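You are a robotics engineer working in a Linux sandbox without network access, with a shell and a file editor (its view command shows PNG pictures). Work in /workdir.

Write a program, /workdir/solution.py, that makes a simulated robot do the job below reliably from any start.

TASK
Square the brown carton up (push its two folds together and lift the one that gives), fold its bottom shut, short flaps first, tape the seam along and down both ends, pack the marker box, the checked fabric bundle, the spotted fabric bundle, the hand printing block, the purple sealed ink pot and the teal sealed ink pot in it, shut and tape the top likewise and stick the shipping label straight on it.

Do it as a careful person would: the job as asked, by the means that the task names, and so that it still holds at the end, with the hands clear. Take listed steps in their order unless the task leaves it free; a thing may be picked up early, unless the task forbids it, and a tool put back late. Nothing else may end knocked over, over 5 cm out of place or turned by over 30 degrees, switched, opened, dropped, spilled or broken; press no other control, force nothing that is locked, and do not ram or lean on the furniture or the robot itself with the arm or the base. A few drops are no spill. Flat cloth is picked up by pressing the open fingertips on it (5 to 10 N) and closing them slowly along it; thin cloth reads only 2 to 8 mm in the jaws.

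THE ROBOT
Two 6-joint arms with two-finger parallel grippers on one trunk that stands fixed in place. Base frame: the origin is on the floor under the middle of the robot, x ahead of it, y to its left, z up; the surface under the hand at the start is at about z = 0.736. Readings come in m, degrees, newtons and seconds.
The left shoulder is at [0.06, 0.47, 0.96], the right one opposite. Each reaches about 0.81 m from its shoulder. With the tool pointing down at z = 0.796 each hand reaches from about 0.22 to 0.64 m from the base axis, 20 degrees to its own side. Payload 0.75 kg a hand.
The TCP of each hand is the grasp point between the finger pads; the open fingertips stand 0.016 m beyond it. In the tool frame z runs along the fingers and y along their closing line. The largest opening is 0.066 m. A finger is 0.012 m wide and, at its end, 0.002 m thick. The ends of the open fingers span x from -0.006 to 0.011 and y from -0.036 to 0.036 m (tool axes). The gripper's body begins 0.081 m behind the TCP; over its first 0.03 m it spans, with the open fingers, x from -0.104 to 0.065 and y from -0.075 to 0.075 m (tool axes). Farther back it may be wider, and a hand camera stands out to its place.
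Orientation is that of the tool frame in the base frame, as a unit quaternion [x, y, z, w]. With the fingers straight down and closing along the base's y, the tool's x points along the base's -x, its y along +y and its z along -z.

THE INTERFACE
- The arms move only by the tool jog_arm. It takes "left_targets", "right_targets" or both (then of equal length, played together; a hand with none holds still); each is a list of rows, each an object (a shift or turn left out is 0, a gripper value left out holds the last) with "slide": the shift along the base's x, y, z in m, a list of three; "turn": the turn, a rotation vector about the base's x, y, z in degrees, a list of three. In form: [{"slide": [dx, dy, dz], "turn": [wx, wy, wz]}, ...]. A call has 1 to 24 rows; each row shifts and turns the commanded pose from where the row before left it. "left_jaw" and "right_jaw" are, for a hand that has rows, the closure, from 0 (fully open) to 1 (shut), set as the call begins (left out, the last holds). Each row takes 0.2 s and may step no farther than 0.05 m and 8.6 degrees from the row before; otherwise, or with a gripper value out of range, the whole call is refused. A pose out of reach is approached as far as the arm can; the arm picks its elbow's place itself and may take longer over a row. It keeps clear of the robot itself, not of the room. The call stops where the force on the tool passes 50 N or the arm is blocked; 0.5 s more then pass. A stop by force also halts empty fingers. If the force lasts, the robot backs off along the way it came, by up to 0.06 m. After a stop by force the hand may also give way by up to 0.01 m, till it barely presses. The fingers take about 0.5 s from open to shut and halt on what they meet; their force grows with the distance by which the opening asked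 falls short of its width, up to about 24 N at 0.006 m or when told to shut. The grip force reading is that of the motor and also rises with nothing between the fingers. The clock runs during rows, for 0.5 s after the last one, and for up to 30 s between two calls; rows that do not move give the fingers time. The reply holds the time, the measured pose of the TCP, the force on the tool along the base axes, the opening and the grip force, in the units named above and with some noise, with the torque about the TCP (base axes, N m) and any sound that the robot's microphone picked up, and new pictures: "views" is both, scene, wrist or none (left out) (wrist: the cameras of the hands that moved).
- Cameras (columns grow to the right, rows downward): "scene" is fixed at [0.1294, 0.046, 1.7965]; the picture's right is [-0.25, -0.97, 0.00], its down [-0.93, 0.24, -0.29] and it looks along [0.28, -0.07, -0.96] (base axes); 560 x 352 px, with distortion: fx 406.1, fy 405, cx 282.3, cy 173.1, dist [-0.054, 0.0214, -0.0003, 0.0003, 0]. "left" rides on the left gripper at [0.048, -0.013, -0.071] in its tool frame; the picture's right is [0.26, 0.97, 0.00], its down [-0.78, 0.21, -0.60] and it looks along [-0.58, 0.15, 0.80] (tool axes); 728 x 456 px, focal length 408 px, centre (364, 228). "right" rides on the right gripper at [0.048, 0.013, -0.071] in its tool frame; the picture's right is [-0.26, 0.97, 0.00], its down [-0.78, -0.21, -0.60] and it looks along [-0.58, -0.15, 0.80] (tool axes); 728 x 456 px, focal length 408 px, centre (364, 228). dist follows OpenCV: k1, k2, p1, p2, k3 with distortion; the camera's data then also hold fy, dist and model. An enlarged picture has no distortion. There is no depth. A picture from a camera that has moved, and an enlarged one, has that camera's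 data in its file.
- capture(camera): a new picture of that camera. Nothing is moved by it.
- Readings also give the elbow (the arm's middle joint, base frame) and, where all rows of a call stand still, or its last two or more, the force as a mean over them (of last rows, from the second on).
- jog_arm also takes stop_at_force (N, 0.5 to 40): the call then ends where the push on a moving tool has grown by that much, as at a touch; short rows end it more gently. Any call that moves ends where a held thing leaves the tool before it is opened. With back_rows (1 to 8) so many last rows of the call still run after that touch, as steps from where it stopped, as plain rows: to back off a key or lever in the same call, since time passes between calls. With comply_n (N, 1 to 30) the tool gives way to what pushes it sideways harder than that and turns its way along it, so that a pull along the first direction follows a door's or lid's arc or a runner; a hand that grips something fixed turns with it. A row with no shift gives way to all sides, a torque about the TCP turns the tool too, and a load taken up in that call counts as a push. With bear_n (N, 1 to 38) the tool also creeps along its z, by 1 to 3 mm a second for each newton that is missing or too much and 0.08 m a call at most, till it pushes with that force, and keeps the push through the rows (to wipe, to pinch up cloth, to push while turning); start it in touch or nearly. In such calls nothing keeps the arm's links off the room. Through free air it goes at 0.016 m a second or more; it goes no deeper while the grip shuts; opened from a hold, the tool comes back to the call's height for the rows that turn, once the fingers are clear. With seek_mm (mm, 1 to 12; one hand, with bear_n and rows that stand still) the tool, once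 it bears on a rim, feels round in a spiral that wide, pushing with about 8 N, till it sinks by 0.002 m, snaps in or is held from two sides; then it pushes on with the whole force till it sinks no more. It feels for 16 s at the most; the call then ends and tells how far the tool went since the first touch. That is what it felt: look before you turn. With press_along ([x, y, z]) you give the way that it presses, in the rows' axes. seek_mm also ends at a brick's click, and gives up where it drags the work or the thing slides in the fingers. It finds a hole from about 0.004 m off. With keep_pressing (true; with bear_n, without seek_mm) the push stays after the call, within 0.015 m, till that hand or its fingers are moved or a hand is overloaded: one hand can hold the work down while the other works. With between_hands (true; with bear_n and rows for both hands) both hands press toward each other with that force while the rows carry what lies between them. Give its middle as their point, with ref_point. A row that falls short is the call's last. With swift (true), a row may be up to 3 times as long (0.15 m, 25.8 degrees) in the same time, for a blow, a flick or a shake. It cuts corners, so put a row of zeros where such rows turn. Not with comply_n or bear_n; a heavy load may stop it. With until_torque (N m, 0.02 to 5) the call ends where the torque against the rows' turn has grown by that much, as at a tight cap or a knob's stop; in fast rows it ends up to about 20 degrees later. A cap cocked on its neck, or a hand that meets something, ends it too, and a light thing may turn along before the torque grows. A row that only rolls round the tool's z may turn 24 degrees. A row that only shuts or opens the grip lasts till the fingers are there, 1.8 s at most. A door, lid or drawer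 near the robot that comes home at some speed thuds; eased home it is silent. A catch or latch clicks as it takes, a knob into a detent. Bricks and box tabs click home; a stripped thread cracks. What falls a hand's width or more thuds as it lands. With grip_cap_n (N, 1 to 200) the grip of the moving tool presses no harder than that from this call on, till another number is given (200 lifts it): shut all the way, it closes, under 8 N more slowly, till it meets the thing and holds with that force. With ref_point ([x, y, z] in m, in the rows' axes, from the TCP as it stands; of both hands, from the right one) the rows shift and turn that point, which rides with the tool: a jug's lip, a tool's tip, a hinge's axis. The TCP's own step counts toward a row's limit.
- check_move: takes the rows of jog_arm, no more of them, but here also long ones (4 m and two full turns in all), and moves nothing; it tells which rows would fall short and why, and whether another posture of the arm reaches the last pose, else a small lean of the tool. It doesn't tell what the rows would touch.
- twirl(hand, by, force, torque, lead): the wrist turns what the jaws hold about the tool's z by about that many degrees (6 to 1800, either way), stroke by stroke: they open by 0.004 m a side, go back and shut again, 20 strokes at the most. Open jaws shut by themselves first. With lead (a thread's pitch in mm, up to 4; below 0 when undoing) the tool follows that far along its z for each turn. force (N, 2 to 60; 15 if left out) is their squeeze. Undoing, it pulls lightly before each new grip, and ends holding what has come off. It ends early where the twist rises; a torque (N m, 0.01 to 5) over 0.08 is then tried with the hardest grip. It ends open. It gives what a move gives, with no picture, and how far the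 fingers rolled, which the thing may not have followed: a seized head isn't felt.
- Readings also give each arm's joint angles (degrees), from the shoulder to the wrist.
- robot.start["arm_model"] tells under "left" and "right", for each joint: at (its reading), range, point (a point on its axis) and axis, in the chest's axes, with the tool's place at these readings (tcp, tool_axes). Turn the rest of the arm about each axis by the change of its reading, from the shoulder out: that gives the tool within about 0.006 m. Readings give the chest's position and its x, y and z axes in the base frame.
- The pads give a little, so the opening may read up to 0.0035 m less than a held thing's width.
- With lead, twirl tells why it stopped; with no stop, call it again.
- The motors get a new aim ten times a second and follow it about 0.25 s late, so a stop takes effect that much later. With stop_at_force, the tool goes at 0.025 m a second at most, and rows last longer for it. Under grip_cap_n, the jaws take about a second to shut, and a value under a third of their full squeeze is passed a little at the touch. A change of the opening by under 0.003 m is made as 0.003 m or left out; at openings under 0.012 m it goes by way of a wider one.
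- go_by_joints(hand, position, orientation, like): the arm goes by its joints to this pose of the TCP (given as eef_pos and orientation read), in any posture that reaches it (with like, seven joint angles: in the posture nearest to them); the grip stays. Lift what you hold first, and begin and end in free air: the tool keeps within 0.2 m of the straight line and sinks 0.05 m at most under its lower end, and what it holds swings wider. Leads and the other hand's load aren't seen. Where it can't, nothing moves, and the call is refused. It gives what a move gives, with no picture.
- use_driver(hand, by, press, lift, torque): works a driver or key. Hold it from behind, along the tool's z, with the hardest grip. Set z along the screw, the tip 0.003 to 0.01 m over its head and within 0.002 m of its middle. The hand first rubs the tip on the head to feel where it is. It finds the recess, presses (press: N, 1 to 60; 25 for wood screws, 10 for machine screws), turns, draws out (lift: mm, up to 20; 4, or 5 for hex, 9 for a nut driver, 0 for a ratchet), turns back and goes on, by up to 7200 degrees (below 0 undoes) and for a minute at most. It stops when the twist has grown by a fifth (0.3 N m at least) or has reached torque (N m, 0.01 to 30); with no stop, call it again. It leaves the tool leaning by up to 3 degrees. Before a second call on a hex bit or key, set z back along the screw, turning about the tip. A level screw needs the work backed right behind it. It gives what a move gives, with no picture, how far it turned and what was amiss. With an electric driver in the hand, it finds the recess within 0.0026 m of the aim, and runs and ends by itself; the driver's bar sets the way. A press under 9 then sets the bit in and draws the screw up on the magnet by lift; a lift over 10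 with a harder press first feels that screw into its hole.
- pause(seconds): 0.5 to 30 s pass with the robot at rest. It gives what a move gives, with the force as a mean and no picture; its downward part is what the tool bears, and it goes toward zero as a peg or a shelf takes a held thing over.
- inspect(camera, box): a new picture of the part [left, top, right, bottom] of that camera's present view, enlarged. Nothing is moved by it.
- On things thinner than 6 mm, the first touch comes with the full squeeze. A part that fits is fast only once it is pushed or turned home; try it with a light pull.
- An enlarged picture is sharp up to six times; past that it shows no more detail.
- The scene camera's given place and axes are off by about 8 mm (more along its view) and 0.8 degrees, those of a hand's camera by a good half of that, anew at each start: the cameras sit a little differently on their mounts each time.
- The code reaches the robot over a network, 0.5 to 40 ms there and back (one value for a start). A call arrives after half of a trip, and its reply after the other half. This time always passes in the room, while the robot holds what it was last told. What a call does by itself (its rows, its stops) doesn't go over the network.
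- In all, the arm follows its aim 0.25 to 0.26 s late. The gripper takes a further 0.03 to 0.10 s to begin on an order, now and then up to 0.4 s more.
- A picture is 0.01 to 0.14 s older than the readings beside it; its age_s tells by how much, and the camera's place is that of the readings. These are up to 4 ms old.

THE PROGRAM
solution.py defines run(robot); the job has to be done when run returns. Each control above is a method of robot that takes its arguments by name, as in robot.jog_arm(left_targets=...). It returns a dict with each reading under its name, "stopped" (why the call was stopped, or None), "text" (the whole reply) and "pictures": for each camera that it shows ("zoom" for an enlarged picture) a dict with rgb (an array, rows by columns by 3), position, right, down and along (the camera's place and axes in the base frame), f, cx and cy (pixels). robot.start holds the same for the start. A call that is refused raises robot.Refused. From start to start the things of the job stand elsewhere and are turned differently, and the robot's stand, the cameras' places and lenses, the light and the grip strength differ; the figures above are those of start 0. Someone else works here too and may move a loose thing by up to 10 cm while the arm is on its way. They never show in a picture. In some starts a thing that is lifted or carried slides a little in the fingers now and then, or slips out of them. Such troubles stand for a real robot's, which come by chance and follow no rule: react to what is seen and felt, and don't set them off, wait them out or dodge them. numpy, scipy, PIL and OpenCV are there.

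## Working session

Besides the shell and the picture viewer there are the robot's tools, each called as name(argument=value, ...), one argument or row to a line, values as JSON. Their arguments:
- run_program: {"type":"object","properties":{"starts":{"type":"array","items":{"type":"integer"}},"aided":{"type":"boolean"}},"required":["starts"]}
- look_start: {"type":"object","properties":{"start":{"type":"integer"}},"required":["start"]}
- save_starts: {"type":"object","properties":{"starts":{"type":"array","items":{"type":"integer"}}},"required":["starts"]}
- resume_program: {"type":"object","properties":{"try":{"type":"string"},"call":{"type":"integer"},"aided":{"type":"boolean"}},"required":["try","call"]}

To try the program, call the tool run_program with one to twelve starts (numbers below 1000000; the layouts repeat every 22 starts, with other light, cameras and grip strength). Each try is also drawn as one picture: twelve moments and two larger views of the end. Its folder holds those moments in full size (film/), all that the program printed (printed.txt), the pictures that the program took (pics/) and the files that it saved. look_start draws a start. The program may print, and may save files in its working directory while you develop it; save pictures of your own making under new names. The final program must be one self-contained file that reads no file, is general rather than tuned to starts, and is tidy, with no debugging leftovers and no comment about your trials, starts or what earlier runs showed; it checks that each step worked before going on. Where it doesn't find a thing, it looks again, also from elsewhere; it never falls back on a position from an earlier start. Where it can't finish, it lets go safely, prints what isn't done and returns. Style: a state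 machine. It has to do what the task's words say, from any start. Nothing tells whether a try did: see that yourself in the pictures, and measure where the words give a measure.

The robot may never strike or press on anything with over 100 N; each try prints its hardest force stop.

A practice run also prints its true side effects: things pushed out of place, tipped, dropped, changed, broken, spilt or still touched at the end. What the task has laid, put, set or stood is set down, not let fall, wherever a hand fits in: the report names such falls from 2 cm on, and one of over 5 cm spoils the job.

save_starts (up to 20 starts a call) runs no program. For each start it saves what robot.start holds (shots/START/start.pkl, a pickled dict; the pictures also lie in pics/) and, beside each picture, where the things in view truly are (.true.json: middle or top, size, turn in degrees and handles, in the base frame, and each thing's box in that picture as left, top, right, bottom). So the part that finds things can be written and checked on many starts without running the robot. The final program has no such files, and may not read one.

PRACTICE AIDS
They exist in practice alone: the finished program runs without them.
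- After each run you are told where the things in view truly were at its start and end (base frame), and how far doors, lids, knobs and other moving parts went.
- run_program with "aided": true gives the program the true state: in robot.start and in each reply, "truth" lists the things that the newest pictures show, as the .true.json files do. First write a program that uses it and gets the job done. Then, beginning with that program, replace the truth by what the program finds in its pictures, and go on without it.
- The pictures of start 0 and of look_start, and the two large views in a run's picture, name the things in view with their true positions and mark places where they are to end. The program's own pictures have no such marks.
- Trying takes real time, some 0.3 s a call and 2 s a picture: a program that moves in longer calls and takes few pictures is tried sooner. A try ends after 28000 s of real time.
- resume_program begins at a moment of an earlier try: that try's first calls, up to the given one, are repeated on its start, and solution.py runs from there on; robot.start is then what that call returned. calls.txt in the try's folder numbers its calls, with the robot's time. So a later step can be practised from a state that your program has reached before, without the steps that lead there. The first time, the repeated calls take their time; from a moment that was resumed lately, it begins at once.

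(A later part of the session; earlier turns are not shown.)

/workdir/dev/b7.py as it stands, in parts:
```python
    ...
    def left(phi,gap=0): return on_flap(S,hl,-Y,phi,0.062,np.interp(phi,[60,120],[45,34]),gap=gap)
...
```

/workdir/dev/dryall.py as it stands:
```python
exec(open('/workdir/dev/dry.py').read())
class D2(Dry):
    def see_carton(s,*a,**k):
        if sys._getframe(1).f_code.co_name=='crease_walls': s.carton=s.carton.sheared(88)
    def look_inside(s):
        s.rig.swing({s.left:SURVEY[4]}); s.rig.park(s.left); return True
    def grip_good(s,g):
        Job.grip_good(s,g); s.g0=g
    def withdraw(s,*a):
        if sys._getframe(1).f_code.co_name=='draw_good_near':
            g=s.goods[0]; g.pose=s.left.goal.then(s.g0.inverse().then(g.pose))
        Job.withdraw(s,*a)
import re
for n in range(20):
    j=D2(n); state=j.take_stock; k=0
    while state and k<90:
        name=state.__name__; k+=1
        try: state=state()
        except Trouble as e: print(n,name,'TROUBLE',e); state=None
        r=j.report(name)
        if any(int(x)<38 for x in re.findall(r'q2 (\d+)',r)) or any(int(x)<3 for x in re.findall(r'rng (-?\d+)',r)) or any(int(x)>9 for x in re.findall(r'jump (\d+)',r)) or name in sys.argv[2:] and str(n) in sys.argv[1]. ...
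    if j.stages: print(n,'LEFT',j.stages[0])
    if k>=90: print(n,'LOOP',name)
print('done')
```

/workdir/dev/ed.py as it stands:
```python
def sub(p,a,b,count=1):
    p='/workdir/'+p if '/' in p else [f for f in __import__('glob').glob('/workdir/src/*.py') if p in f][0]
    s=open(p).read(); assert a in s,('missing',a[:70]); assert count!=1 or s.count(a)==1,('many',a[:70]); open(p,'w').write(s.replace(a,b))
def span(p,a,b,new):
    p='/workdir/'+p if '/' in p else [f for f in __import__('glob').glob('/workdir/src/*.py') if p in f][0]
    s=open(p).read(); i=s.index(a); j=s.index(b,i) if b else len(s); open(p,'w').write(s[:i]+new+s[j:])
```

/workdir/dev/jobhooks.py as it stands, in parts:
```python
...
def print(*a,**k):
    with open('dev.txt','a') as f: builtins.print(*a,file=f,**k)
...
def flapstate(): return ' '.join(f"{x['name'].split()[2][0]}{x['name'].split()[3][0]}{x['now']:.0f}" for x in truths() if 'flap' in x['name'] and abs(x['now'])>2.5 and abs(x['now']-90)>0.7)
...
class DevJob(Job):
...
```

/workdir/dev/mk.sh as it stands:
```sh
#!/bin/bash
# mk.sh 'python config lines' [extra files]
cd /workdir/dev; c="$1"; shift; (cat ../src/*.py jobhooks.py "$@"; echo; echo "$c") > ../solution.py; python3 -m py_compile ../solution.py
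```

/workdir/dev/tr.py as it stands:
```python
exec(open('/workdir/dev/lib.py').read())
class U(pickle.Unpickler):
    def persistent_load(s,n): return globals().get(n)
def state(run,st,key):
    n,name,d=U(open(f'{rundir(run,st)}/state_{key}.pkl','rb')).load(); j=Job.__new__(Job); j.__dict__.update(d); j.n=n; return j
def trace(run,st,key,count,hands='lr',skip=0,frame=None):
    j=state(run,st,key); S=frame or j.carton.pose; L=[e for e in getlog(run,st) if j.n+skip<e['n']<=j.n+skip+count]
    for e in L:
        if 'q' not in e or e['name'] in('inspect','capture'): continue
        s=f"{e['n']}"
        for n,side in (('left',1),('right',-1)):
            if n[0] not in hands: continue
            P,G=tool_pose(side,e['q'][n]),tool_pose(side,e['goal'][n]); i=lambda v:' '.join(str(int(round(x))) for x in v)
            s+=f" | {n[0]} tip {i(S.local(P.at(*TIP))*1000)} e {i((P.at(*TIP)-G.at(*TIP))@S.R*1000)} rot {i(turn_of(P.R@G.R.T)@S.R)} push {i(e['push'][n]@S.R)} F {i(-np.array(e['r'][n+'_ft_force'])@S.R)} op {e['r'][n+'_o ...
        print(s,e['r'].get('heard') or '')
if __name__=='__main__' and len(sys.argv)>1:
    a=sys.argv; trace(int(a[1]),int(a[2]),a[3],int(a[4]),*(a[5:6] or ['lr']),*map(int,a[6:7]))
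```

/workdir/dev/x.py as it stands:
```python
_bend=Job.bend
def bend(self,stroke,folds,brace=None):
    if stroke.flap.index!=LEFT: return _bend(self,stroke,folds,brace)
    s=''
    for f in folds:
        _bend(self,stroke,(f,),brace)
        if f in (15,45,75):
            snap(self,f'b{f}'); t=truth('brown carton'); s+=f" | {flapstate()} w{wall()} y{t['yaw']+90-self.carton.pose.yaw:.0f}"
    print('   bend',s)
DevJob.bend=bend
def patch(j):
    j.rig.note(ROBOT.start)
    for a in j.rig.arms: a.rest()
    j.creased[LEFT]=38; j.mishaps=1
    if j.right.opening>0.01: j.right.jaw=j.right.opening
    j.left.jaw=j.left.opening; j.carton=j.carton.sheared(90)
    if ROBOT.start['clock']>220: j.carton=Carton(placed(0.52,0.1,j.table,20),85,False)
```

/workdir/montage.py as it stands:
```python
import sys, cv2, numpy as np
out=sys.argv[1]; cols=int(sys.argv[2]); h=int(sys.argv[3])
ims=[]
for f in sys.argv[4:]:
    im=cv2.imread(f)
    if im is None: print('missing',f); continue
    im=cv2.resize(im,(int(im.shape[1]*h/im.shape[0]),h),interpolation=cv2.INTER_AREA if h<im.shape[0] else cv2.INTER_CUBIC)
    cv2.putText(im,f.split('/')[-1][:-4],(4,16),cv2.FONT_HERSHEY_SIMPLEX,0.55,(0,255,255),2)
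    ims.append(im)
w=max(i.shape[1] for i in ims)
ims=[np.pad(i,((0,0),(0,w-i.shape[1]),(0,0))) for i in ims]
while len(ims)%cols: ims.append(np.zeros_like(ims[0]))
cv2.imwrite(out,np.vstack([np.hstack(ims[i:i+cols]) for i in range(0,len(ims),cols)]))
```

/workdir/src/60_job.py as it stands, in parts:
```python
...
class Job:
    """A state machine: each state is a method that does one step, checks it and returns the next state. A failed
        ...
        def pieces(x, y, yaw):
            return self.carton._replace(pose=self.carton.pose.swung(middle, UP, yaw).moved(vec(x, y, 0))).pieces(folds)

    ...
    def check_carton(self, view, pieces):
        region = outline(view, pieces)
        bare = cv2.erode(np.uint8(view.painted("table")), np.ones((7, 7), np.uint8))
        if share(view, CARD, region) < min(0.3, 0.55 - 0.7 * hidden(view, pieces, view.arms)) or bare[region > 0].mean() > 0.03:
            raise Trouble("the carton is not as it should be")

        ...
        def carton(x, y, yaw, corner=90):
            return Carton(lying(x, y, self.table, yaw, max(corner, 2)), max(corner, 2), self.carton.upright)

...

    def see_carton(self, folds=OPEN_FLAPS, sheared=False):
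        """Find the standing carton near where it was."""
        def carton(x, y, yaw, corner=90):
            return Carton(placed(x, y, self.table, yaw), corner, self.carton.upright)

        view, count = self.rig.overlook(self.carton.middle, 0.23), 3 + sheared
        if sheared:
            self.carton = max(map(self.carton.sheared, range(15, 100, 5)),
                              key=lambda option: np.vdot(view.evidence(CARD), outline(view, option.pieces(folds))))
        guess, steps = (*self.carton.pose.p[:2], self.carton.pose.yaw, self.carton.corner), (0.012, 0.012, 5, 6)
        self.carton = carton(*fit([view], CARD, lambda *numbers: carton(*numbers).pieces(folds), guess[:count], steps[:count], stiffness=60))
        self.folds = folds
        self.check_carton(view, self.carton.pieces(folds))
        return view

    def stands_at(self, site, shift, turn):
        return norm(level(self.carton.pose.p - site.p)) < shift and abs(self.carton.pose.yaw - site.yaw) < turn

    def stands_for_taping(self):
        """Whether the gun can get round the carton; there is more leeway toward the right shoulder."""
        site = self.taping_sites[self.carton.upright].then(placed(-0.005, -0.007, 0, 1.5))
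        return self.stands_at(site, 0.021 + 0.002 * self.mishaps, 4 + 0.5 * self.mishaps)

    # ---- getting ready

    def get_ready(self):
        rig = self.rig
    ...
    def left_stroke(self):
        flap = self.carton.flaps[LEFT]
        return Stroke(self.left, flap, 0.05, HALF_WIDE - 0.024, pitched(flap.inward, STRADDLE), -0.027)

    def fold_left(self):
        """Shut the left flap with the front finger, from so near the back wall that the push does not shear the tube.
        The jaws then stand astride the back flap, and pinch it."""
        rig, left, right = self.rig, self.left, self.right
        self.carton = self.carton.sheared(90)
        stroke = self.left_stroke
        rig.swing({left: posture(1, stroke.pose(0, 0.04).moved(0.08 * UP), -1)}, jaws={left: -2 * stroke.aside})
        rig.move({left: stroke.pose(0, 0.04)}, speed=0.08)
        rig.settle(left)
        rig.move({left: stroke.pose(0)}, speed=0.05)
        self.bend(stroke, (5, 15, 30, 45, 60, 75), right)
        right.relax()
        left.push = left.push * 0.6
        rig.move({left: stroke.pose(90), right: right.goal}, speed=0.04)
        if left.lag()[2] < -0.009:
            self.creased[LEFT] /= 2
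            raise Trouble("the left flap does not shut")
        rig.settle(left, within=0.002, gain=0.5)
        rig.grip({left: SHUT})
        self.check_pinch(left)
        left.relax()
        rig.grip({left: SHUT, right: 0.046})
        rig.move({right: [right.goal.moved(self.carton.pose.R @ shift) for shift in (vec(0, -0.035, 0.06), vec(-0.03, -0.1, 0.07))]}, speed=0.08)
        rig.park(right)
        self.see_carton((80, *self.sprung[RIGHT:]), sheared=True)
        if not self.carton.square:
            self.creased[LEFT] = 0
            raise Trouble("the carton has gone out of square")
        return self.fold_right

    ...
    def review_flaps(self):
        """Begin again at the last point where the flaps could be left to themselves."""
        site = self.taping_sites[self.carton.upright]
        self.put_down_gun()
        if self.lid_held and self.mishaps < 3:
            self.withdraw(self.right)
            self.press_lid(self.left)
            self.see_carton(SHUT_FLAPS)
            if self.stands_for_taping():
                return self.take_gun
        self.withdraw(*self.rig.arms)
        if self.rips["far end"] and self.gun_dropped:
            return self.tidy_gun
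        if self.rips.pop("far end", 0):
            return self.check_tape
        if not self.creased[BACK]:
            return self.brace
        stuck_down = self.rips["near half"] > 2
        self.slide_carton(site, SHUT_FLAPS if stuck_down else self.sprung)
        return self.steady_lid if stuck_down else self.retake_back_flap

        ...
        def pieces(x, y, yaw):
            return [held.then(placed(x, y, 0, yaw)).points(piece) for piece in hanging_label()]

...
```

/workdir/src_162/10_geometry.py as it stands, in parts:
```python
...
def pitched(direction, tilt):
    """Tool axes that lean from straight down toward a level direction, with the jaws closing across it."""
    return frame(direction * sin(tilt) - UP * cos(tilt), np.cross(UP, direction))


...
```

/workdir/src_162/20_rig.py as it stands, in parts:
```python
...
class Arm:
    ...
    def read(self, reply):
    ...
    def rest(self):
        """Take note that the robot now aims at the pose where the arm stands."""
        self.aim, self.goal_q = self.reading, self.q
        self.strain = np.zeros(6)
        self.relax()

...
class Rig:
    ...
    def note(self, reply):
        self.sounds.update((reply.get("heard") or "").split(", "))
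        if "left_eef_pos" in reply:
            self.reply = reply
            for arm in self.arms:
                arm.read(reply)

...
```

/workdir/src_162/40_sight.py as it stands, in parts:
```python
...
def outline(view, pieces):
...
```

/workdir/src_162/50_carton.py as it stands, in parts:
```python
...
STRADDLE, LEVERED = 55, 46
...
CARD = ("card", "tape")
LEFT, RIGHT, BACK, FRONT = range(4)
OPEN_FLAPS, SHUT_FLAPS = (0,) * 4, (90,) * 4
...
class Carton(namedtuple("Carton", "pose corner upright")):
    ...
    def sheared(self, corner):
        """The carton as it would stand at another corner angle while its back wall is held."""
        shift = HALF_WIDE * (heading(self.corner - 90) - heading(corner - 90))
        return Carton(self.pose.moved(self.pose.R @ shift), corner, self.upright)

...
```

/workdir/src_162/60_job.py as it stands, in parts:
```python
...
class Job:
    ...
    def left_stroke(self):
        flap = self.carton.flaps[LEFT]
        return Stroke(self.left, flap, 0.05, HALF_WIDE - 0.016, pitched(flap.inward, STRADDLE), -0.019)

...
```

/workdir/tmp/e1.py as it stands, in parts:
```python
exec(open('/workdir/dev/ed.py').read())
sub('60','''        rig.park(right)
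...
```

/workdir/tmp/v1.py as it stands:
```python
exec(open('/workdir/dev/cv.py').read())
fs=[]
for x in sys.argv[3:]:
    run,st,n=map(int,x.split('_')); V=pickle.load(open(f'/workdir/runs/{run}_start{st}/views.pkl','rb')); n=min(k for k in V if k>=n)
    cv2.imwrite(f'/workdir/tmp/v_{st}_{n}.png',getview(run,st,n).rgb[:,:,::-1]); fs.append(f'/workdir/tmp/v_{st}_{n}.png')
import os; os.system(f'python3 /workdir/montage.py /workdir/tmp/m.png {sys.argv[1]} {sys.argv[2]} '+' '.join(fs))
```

```bash
cd /workdir; python3 - <<'E'
exec(open('/workdir/dev/ed.py').read())
sub('60','''HALF_WIDE - 0.024, pitched(flap.inward, STRADDLE), -0.027)''','''HALF_WIDE - 0.016, pitched(flap.inward, STRADDLE), -0.019)''')
sub('60','''            self.creased[LEFT] /= 2
''','')
sub('60','''            self.creased[LEFT] = 0
''','')
sub('60','''    def see_carton(self, folds=OPEN_FLAPS, sheared=False):
        """Find the standing carton near where it was."""
''','''    def fit_carton(self, folds, sheared):
        """Find the standing carton near where it was."""
''')
sub('60','''        self.folds = folds
        self.check_carton(view, self.carton.pieces(folds))
        return view
''','''        self.folds = folds
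        return view

    def see_carton(self, folds=OPEN_FLAPS, sheared=False):
        view = self.fit_carton(folds, sheared)
        self.check_carton(view, self.carton.pieces(folds))
        return view

    def see_short_flaps(self):
        """A fold that failed may have left less of a crease than it was meant to."""
        view = self.fit_carton(self.sprung, not self.carton.upright)
        evidence = view.evidence(CARD)
        options = [self.creased * (*shares, 1, 1) for shares in itertools.product(np.linspace(1, 0, 6), repeat=2)]
        self.creased = max(options, key=lambda creased: np.vdot(evidence, outline(view, self.carton.pieces(creased / 2))))
''')
sub('60','''        if not self.creased[BACK]:
            return self.brace
''','''        if not self.creased[BACK]:
            self.see_short_flaps()
            return self.brace
''')
E
sed -n '/square_up/,/take_gun/p' runs/171_start1037/dev.txt | cut -c1-150; python3 dev/tr.py 171 1037 crease_walls 12; grep -H "review_flaps t" runs/171_start*/dev.txt; python3 tmp/v1.py 2 300 171_1037_$(grep -m1 -oP '== \K\d+(?= crease_walls )' runs/171_start1037/dev.txt) 171_1037_$(grep -m1 -oP '== \K\d+(?= brace )' runs/171_start1037/dev.txt)
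```

```text
== 88 square_up t=106 k=1.10
      card 0.97 hid 0.00 table 0.011   112  seen [0.603 0.021] 1 th 23/None err [ 2. -3.  0.] -0.5 t0 
== 112 stand_up t=137 k=1.10
    cc [-0.1  0.9  0.2]
      card 0.77 hid 0.10 table 0.089   129  seen [0.445 0.009] -3 th 18/25 err [ 19. -39.  -7.] 0.3 t85 bb-7 rt7 bt-16
== 129 crease_walls t=162 k=1.10
crease_walls: the left hand does not hold the flap
== 135 review_flaps t=176 k=1.10
137 NOTE left hand out of reach, approached as far as the arm can: row 1 (row 1: the arm can't take that pose from this posture; short by 0.0 m and 3.
review_flaps: a pose was out of reach
== 137 review_flaps1 t=178 k=1.10
== 151 brace t=204 k=1.10
      card 0.97 hid 0.00 table 0.010   152  seen [0.458 0.046] -7 th 26/None err [ 4. -5. -0.] 0.8 t90 
    cc [-0.3  0.9  0. ]
      site off 27 -3
      card 0.91 hid 0.10 table 0.024   162  seen [0.44  0.027] -3 th 21/25 err [  9. -14.  -2.] -0.4 t89 rb-4 bt-9
== 162 crease_walls1 t=217 k=1.10
      card 0.73 hid 0.34 table 0.017   175  seen [ 0.38  -0.028] -1 th 85/86 err [ 1.  0. -0.] 0.7 t90 bt-12
== 175 fold_left t=247 k=1.10
   bend  | lb12 w86.0 y-1 | lb41 w85.6 y-1 | lb72 w87.2 y-1
      card 0.92 hid 0.10 table 0.020   197  seen [ 0.381 -0.031] -1 th 86/87 err [ 1.  1. -0.] 0.6 t90 lb77 bt-10 fb-3
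== 197 fold_right t=274 k=0.99
fold_right: the left hand does not hold the flap
       rb82 lb87 bb29
== 209 review_flaps2 t=294 k=1.48
      card 0.96 hid 0.00 table 0.025   227  seen [0.393 0.047] -1 th 90/90 err [ 5. -3. -0.] -0.4 t90 
      site off 96 -52
    cc [-0.   0.9 -0.6]
      card 0.97 hid 0.00 table 0.007   242  seen [ 0.407 -0.048] 49 th 90/None err [ 0. -2. -0.] -0.9 t90 
== 242 retake_back_flap t=352 k=1.48
== 251 fold_front t=373 k=1.48
      lid r lag [2. 0. 2.]
== 264 fold_back t=389 k=0.64
      card 0.74 hid 0.40 table 0.005   268  seen [ 0.413 -0.043] 49 th 90/90 err [-1.  2. -0.] -2.7 t90 bb22
      lid l lag [-1. -3.  4.]
      card 0.68 hid 0.44 table 0.010   280  seen [ 0.414 -0.041] 50 th 90/90 err [ 2.  3. -0.] -1.5 t90 
      site off 16 -1
== 280 take_gun t=418 k=0.62
130 | l tip 132 414 511 e -2 0 -1 rot 0 0 0 push 0 0 0 F 8 -1 2 op 29.9 | r tip 26 -94 254 e -5 4 -2 rot 0 1 0 push 0 0 0 F 11 4 -17 op 2.4 
131 | l tip 123 327 528 e 0 1 0 rot 0 0 0 push 0 0 0 F 10 -2 1 op 29.9 | r tip 26 -94 254 e -5 4 -2 rot 0 1 0 push 0 0 0 F 11 5 -18 op 2.4 
132 | l tip -29 105 320 e 1 -1 1 rot 0 0 0 push 0 0 0 F 10 -5 4 op 29.9 | r tip 26 -94 254 e -5 4 -2 rot 0 1 0 push 0 0 0 F 11 5 -18 op 2.4 
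133 | l tip -30 105 319 e 0 -1 0 rot 0 0 0 push 0 0 0 F 4 -2 1 op 29.9 | r tip 26 -94 254 e -5 4 -2 rot 0 1 0 push 0 0 0 F 11 5 -18 op 2.4 
134 | l tip -24 107 277 e 5 1 28 rot -3 -1 2 push 0 0 0 F -5 -3 -25 op 29.9 | r tip 26 -95 254 e -4 4 -2 rot 0 1 -1 push 0 0 0 F 8 3 -18 op 2.4 
135 | l tip -25 107 276 e 5 2 27 rot -3 -1 2 push 0 0 0 F 2 -4 -21 op 0.0 | r tip 27 -95 253 e -4 3 -3 rot 0 1 -1 push 0 0 0 F 10 1 -19 op 2.4 
136 | l tip -24 107 276 e 6 1 27 rot -3 -1 2 push 0 0 0 F -4 -2 -17 op 0.0 | r tip 27 -95 253 e -4 3 -3 rot 0 1 -1 push 0 0 0 F 8 2 -18 op 2.4 
137 | l tip -24 108 275 e 6 2 26 rot -2 -1 1 push 0 0 0 F 1 -1 2 op 16.0 | r tip 27 -95 253 e -4 3 -3 rot 0 1 -1 push 0 0 0 F 9 4 -18 op 2.4 
138 | l tip -24 107 276 e 0 -1 1 rot -2 -1 1 push 0 0 0 F -7 1 -10 op 16.0 | r tip 27 -95 253 e -4 3 -3 rot 0 1 -1 push 0 0 0 F 10 3 -19 op 2.4 
139 | l tip -23 108 276 e 1 0 1 rot -2 -1 1 push 0 0 0 F -1 0 0 op 32.0 | r tip 27 -96 253 e -4 3 -3 rot 0 1 -1 push 0 0 0 F 9 4 -19 op 2.4 
140 | l tip -32 150 310 e -6 -3 -13 rot -1 -1 0 push 0 0 0 F -2 0 6 op 32.0 | r tip 27 -96 253 e -4 3 -3 rot 0 1 -1 push 0 0 0 F 8 2 -19 op 2.4 
141 | l tip -33 151 311 e -7 -3 -13 rot -1 -1 0 push 0 0 0 F 7 -1 4 op 32.0 | r tip 27 -96 253 e -4 3 -3 rot 0 1 -1 push 0 0 0 F 9 3 -18 op 2.4 
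runs/171_start100/dev.txt:== 147 review_flaps t=202 k=0.86
runs/171_start1005/dev.txt:== 191 review_flaps t=266 k=0.63
runs/171_start1037/dev.txt:== 135 review_flaps t=176 k=1.10
runs/171_start58/dev.txt:== 145 review_flaps t=205 k=0.83
runs/171_start78/dev.txt:== 142 review_flaps t=198 k=1.20
runs/171_start90/dev.txt:== 142 review_flaps t=204 k=1.27
```

View /workdir/tmp/m.png

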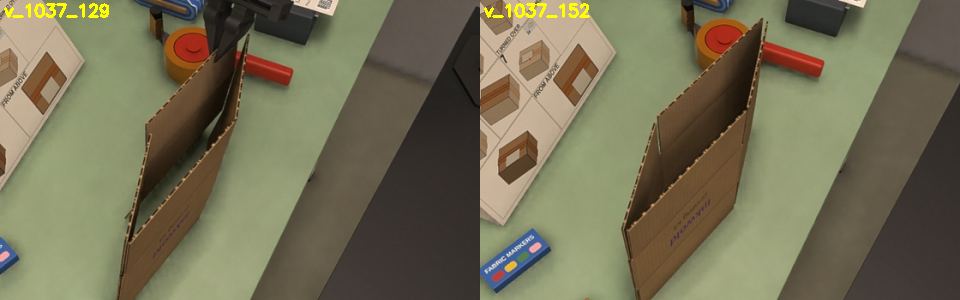

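```bash
cd /workdir; python3 - <<'E'
s=open('dev/x.py').read(); s=s[:s.index('def patch')]+'''def patch(j):
    if RESUME[0]=='164_start100':
        j.rig.note(ROBOT.start)
        for a in j.rig.arms: a.rest()
        j.creased[LEFT]=75; j.mishaps=1; j.left.jaw=j.left.opening; j.carton=j.carton.sheared(90)
_ssf=Job.see_short_flaps
def ssf(self): _ssf(self); print('   creased',self.creased,flapstate())
DevJob.see_short_flaps=ssf
'''
open('dev/x.py','w').write(s)
E
dev/mk.sh "SNAPS=('fold_right',); STOP='carry_over'; RESUME=[('171_start100','review_flaps'),('171_start78','review_flaps')]" x.py
```

```text
(no output)
```

resume_program(
  try="171_start100",
  call=147,
  aided=true,
)

```text
start 100: the program ran to its end; ended at 288 s after 57 calls; force stops 0; side effects: kit carton back is still touched; kit carton back bottom is still touched; kit carton left is still touched; kit carton left bottom is still touched; picture: runs/172_start100/film.png
truly, at the start (base frame, m): brown carton middle [0.443, 0.05, 0.737], turned -95.0 degrees; marker box middle [0.66, 0.323, 0.745], turned -117.0 degrees; brown carton inside top [0.399, 0.054, 0.823], turned -95.0 degrees; checked fabric bundle middle [0.37, 0.404, 0.751], turned -99.0 degrees; spotted fabric bundle middle [0.518, 0.383, 0.751], turned -104.0 degrees; hand printing block middle [0.563, 0.268, 0.756], turned -95.0 degrees; sealed ink pot middle [0.333, 0.282, 0.755], turned -96.0 degrees; sealed ink pot middle [0.442, 0.253, 0.755], turned -49.0 degrees; shipping label middle [0.4, -0.496, 0.81], turned -99.0 degrees; brown carton back bottom flap middle [0.335, -0.111, 0.746], turned to 0.0 degrees (shut 90.0, open 0.0); brown carton front bottom flap middle [0.35, 0.058,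 0.737], turned to 0.0 degrees (shut 90.0, open 0.0); brown carton back wall middle [0.428, -0.119, 0.746], turned to 178.0 degrees (shut 90.0, open 0.0); brown carton left bottom flap middle [0.357, 0.093, 0.744], turned to 0.0 degrees (shut 90.0, open 0.0); brown carton left wall middle [0.446, 0.085, 0.744], turned to 2.0 degrees (shut 90.0, open 0.0); brown carton back top flap middle [0.521, -0.128, 0.746], turned to 0.0 degrees (shut 90.0, open 0.0); tissue paper pack middle [0.565, 0.552, 0.75], turned -88.0 degrees
truly, at the end (base frame, m): brown carton middle [0.309, -0.029, 0.874], turned -94.0 degrees; marker box middle [0.66, 0.323, 0.745], turned -117.0 degrees; brown carton inside top [0.395, -0.034, 0.918], turned -94.0 degrees; checked fabric bundle middle [0.37, 0.404, 0.751], turned -99.0 degrees; spotted fabric bundle middle [0.518, 0.383, 0.751], turned -104.0 degrees; hand printing block middle [0.563, 0.268, 0.756], turned -95.0 degrees; sealed ink pot middle [0.333, 0.282, 0.755], turned -96.0 degrees; sealed ink pot middle [0.442, 0.253, 0.755], turned -49.0 degrees; shipping label middle [0.4, -0.496, 0.81], turned -99.0 degrees; brown carton left bottom flap middle [0.399, 0.042, 0.919], turned to 89.3 degrees (shut 90.0, open 0.0); brown carton back bottom flap middle [0.452, -0.043, 0.956], turned to 43.9 degrees (shut 90.0, open 0.0); brown carton back wall middle [0.481, -0.047, 0.874], turned to 92.3 degrees (shut 90.0, open 0.0); brown carton left wall middle [0.403, 0.083, 0.871], turned to 87.7 degrees (shut 90.0, open 0.0); brown carton right bottom flap middle [0.391, -0.116, 0.923], turned to 88.7 degrees (shut 90.0, open 0.0); brown carton back top flap middle [0.481, -0.049, 0.78], turned to 0.6 degrees (shut 90.0, open 0.0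); brown carton left top flap middle [0.403, 0.082, 0.781], turned to -1.2 degrees (shut 90.0, open 0.0)
truly, parts that move: brown carton back bottom flap turns from 90 (shut) to 0 (open) degrees: 0 at the start, -9.3 to 43.9 on the way, 43.9 at the end; brown carton front bottom flap turns from 90 (shut) to 0 (open) degrees: 0 at the start, -1.2 to 1.4 on the way, -0.1 at the end; brown carton back wall turns from 90 (shut) to 0 (open) degrees: 178 at the start, 45 to 178 on the way, 92.3 at the end; brown carton left bottom flap turns from 90 (shut) to 0 (open) degrees: 0 at the start, 0 to 92.9 on the way, 89.3 at the end; brown carton left wall turns from 90 (shut) to 0 (open) degrees: 2 at the start, 2 to 135 on the way, 87.7 at the end; brown carton back top flap turns from 90 (shut) to 0 (open) degrees: 0 at the start, -0.7 to 0.6 on the way, 0.6 at the end; brown carton front top flap turns from 90 (shut) to 0 (open) degrees: 0 at the start, 0 to 1.7 on the way, 0.5 at the end; brown carton left top flap turns from 90 (shut) to 0 (open) degrees: 0 at the start, -1.3 to 0.3 on the way, -1.2 at the end
```

resume_program(
  try="171_start78",
  call=142,
  aided=true,
)

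```text
start 78: the program ran to its end; ended at 330 s after 88 calls; force stops 0; side effects: kit carton back is still touched; kit carton back bottom is still touched; kit carton left is still touched; kit carton left bottom is still touched; picture: runs/173_start78/film.png
truly, at the start (base frame, m): brown carton middle [0.443, 0.05, 0.737], turned -95.0 degrees; marker box middle [0.66, 0.324, 0.745], turned -117.0 degrees; brown carton inside top [0.399, 0.054, 0.823], turned -95.0 degrees; checked fabric bundle middle [0.37, 0.404, 0.751], turned -99.0 degrees; spotted fabric bundle middle [0.518, 0.383, 0.751], turned -104.0 degrees; hand printing block middle [0.563, 0.268, 0.756], turned -95.0 degrees; sealed ink pot middle [0.333, 0.282, 0.755], turned -96.0 degrees; sealed ink pot middle [0.442, 0.253, 0.755], turned -49.0 degrees; shipping label middle [0.4, -0.496, 0.81], turned -99.0 degrees; brown carton back bottom flap middle [0.335, -0.111, 0.746], turned to 0.0 degrees (shut 90.0, open 0.0); brown carton back wall middle [0.428, -0.119, 0.746], turned to 178.0 degrees (shut 90.0, open 0.0); brown carton front bottom flap middle [0.35, 0.058, 0.737], turned to 0.0 degrees (shut 90.0, open 0.0); brown carton left bottom flap middle [0.357, 0.093, 0.744], turned to 0.0 degrees (shut 90.0, open 0.0); brown carton left wall middle [0.446, 0.085, 0.744], turned to 2.0 degrees (shut 90.0, open 0.0); brown carton back top flap middle [0.521, -0.128, 0.746], turned to 0.0 degrees (shut 90.0, open 0.0); brown carton front top flap middle [0.537, 0.042, 0.737], turned to 0.0 degrees (shut 90.0, open 0.0)
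truly, at the end (base frame, m): brown carton middle [0.304, -0.03, 0.874], turned -92.0 degrees; marker box middle [0.66, 0.324, 0.745], turned -117.0 degrees; brown carton inside top [0.391, -0.033, 0.919], turned -92.0 degrees; checked fabric bundle middle [0.37, 0.404, 0.751], turned -99.0 degrees; spotted fabric bundle middle [0.518, 0.383, 0.751], turned -104.0 degrees; hand printing block middle [0.563, 0.268, 0.756], turned -95.0 degrees; sealed ink pot middle [0.333, 0.282, 0.755], turned -96.0 degrees; sealed ink pot middle [0.442, 0.253, 0.755], turned -49.0 degrees; shipping label middle [0.4, -0.496, 0.81], turned -99.0 degrees; brown carton left bottom flap middle [0.393, 0.042, 0.918], turned to 91.8 degrees (shut 90.0, open 0.0); brown carton back bottom flap middle [0.446, -0.041, 0.954], turned to 46.8 degrees (shut 90.0, open 0.0); brown carton back wall middle [0.477, -0.044, 0.874], turned to 92.3 degrees (shut 90.0, open 0.0); brown carton left wall middle [0.396, 0.084, 0.871], turned to 87.7 degrees (shut 90.0, open 0.0); brown carton right bottom flap middle [0.389, -0.115, 0.921], turned to 92.3 degrees (shut 90.0, open 0.0); brown carton back top flap middle [0.476, -0.047, 0.78], turned to 2.1 degrees (shut 90.0, open 0.0); brown carton left top flap middle [0.396, 0.083, 0.781], turned to -1.2 degrees (shut 90.0, open 0.0)
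truly, parts that move: brown carton back bottom flap turns from 90 (shut) to 0 (open) degrees: 0 at the start, -10.7 to 46.8 on the way, 46.8 at the end; brown carton back wall turns from 90 (shut) to 0 (open) degrees: 178 at the start, 45 to 178 on the way, 92.3 at the end; brown carton front bottom flap turns from 90 (shut) to 0 (open) degrees: 0 at the start, -0.6 to 1.8 on the way, 0.1 at the end; brown carton left bottom flap turns from 90 (shut) to 0 (open) degrees: 0 at the start, 0 to 95.5 on the way, 91.8 at the end; brown carton left wall turns from 90 (shut) to 0 (open) degrees: 2 at the start, 2 to 135 on the way, 87.7 at the end; brown carton back top flap turns from 90 (shut) to 0 (open) degrees: 0 at the start, -0.6 to 3.5 on the way, 2.1 at the end; brown carton front top flap turns from 90 (shut) to 0 (open) degrees: 0 at the start, -0.1 to 1.8 on the way, -0.1 at the end; brown carton left top flap turns from 90 (shut) to 0 (open) degrees: 0 at the start, -1.3 to 0.1 on the way, -1.2 at the end
```

```bash
cd /workdir; dev/mk.sh "SNAPS=('fold_right',); STOP='carry_over'; RESUME=('164_start100','fold_left','review_flaps')" x.py
```

```text
(no output)
```

resume_program(
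  try="163_start100",
  call=139,
  aided=true,
)

```text
start 100: the program ran to its end; ended at 314 s after 72 calls; force stops 0; side effects: kit carton back is still touched; kit carton back bottom is still touched; kit carton left is still touched; kit carton left bottom is still touched; picture: runs/174_start100/film.png
truly, at the start (base frame, m): brown carton middle [0.443, 0.05, 0.737], turned -95.0 degrees; marker box middle [0.66, 0.323, 0.745], turned -117.0 degrees; brown carton inside top [0.399, 0.054, 0.823], turned -95.0 degrees; checked fabric bundle middle [0.37, 0.404, 0.751], turned -99.0 degrees; spotted fabric bundle middle [0.518, 0.383, 0.751], turned -104.0 degrees; hand printing block middle [0.563, 0.268, 0.756], turned -95.0 degrees; sealed ink pot middle [0.333, 0.282, 0.755], turned -96.0 degrees; sealed ink pot middle [0.442, 0.253, 0.755], turned -49.0 degrees; shipping label middle [0.4, -0.496, 0.81], turned -99.0 degrees; brown carton back bottom flap middle [0.335, -0.111, 0.746], turned to 0.0 degrees (shut 90.0, open 0.0); brown carton front bottom flap middle [0.35, 0.058, 0.737], turned to 0.0 degrees (shut 90.0, open 0.0); brown carton back wall middle [0.428, -0.119, 0.746], turned to 178.0 degrees (shut 90.0, open 0.0); brown carton left bottom flap middle [0.357, 0.093, 0.744], turned to 0.0 degrees (shut 90.0, open 0.0); brown carton left wall middle [0.446, 0.085, 0.744], turned to 2.0 degrees (shut 90.0, open 0.0); brown carton back top flap middle [0.521, -0.128, 0.746], turned to 0.0 degrees (shut 90.0, open 0.0); tissue paper pack middle [0.565, 0.552, 0.75], turned -88.0 degrees
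truly, at the end (base frame, m): brown carton middle [0.315, -0.031, 0.875], turned -92.0 degrees; marker box middle [0.66, 0.323, 0.745], turned -117.0 degrees; brown carton inside top [0.402, -0.032, 0.92], turned -92.0 degrees; checked fabric bundle middle [0.37, 0.404, 0.751], turned -99.0 degrees; spotted fabric bundle middle [0.518, 0.383, 0.751], turned -104.0 degrees; hand printing block middle [0.563, 0.268, 0.756], turned -95.0 degrees; sealed ink pot middle [0.333, 0.282, 0.755], turned -96.0 degrees; sealed ink pot middle [0.442, 0.253, 0.755], turned -49.0 degrees; shipping label middle [0.4, -0.496, 0.81], turned -99.0 degrees; brown carton back bottom flap middle [0.459, -0.039, 0.958], turned to 42.3 degrees (shut 90.0, open 0.0); brown carton left bottom flap middle [0.403, 0.043, 0.92], turned to 89.1 degrees (shut 90.0, open 0.0); brown carton back wall middle [0.488, -0.043, 0.876], turned to 92.3 degrees (shut 90.0, open 0.0); brown carton left wall middle [0.406, 0.085, 0.871], turned to 87.7 degrees (shut 90.0, open 0.0); brown carton right bottom flap middle [0.401, -0.114, 0.926], turned to 88.7 degrees (shut 90.0, open 0.0); brown carton back top flap middle [0.487, -0.046, 0.782], turned to 1.3 degrees (shut 90.0, open 0.0); brown carton right wall middle [0.398, -0.159, 0.879], turned to 87.7 degrees (shut 90.0, open 0.0)
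truly, parts that move: brown carton back bottom flap turns from 90 (shut) to 0 (open) degrees: 0 at the start, -5.8 to 42.3 on the way, 42.3 at the end; brown carton front bottom flap turns from 90 (shut) to 0 (open) degrees: 0 at the start, -7.4 to 2.5 on the way, -0.1 at the end; brown carton back wall turns from 90 (shut) to 0 (open) degrees: 178 at the start, 45 to 178 on the way, 92.3 at the end; brown carton left bottom flap turns from 90 (shut) to 0 (open) degrees: 0 at the start, 0 to 96.3 on the way, 89.1 at the end; brown carton left wall turns from 90 (shut) to 0 (open) degrees: 2 at the start, 2 to 135 on the way, 87.7 at the end; brown carton back top flap turns from 90 (shut) to 0 (open) degrees: 0 at the start, -1.9 to 2.2 on the way, 1.3 at the end; brown carton right bottom flap turns from 90 (shut) to 0 (open) degrees: -0.4 at the start, -0.4 to 94.8 on the way, 88.7 at the end; brown carton right wall turns from 90 (shut) to 0 (open) degrees: 77.3 at the start, 70.7 to 135 on the way, 87.7 at the end
```

```bash
cd /workdir; for d in runs/17[234]_start*; do echo "-- $d $(grep -oE 'creased .*|th [0-9]+/[0-9A-Za-z]+|bend .*|^[a-z_]+: .*|^       [a-z].*|Error.*' $d/dev.txt | tr '\n' ' ' | tr -s ' ')"; done
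```

```text
-- runs/172_start100 creased [0. 0. 0. 0.] th 91/91 bend | lb13 w90.9 y0 | lb46 w90.9 y0 | lb85 w90.6 y0 th 87/88 lb89 bb44 rb89 
-- runs/173_start78 creased [0. 0. 0. 0.] th 98/99 fold_left: the flap does not give creased [12. 0. 0. 0.] th 94/94 bend | lb18 w93.6 y-0 | lb42 w95.1 y-0 | w92.1 y1 th 92/92 lb92 bb47 rb92 
-- runs/174_start100 creased [45. 0. 0. 0.] th 71/None th 86/88 bend | lb18 w87.6 y-0 | lb51 w91.4 y-0 | lb88 w92.0 y-0 th 91/91 bb42 lb89 rb89 
```

```bash
cd /workdir && ls && cp -r src src_175 && (time python3 dev/dryall.py 99) 2>&1 | tail -20
```

```text
__pycache__
cal
dev
montage.py
pics
runs
shots
solution.py
src
src_081
src_097
src_103
src_106
src_110
src_114
src_128
src_133
src_135
src_136
src_144
src_151
src_152
src_161
src_162
src_old
start0
tmp
13 stand_up       t=361 | R q2 18 q4 12 rng 7 jump 8
13 stow_good      t=499 | L q2 36 q4 83 rng 12 jump 7
done

real	0m32.972s
user	0m32.726s
sys	0m0.132s
```

```bash
cd /workdir && cat src/*.py > solution.py && python3 -m py_compile solution.py && wc solution.py && cp solution.py tmp/solution_175.py && grep -nE "open\(|pickle|imwrite|truth|SNAP|RESUME|DEV" solution.py | head; python3 -m pyflakes solution.py 2>&1 | head
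```

```text
  2561  14103 125741 solution.py
python3.13: No module named pyflakes
```

```bash
cd /workdir && cat src/*.py | cmp - solution.py && echo same && ls runs | tail -5
```

```text
same
171_start86
171_start90
172_start100
173_start78
174_start100
```

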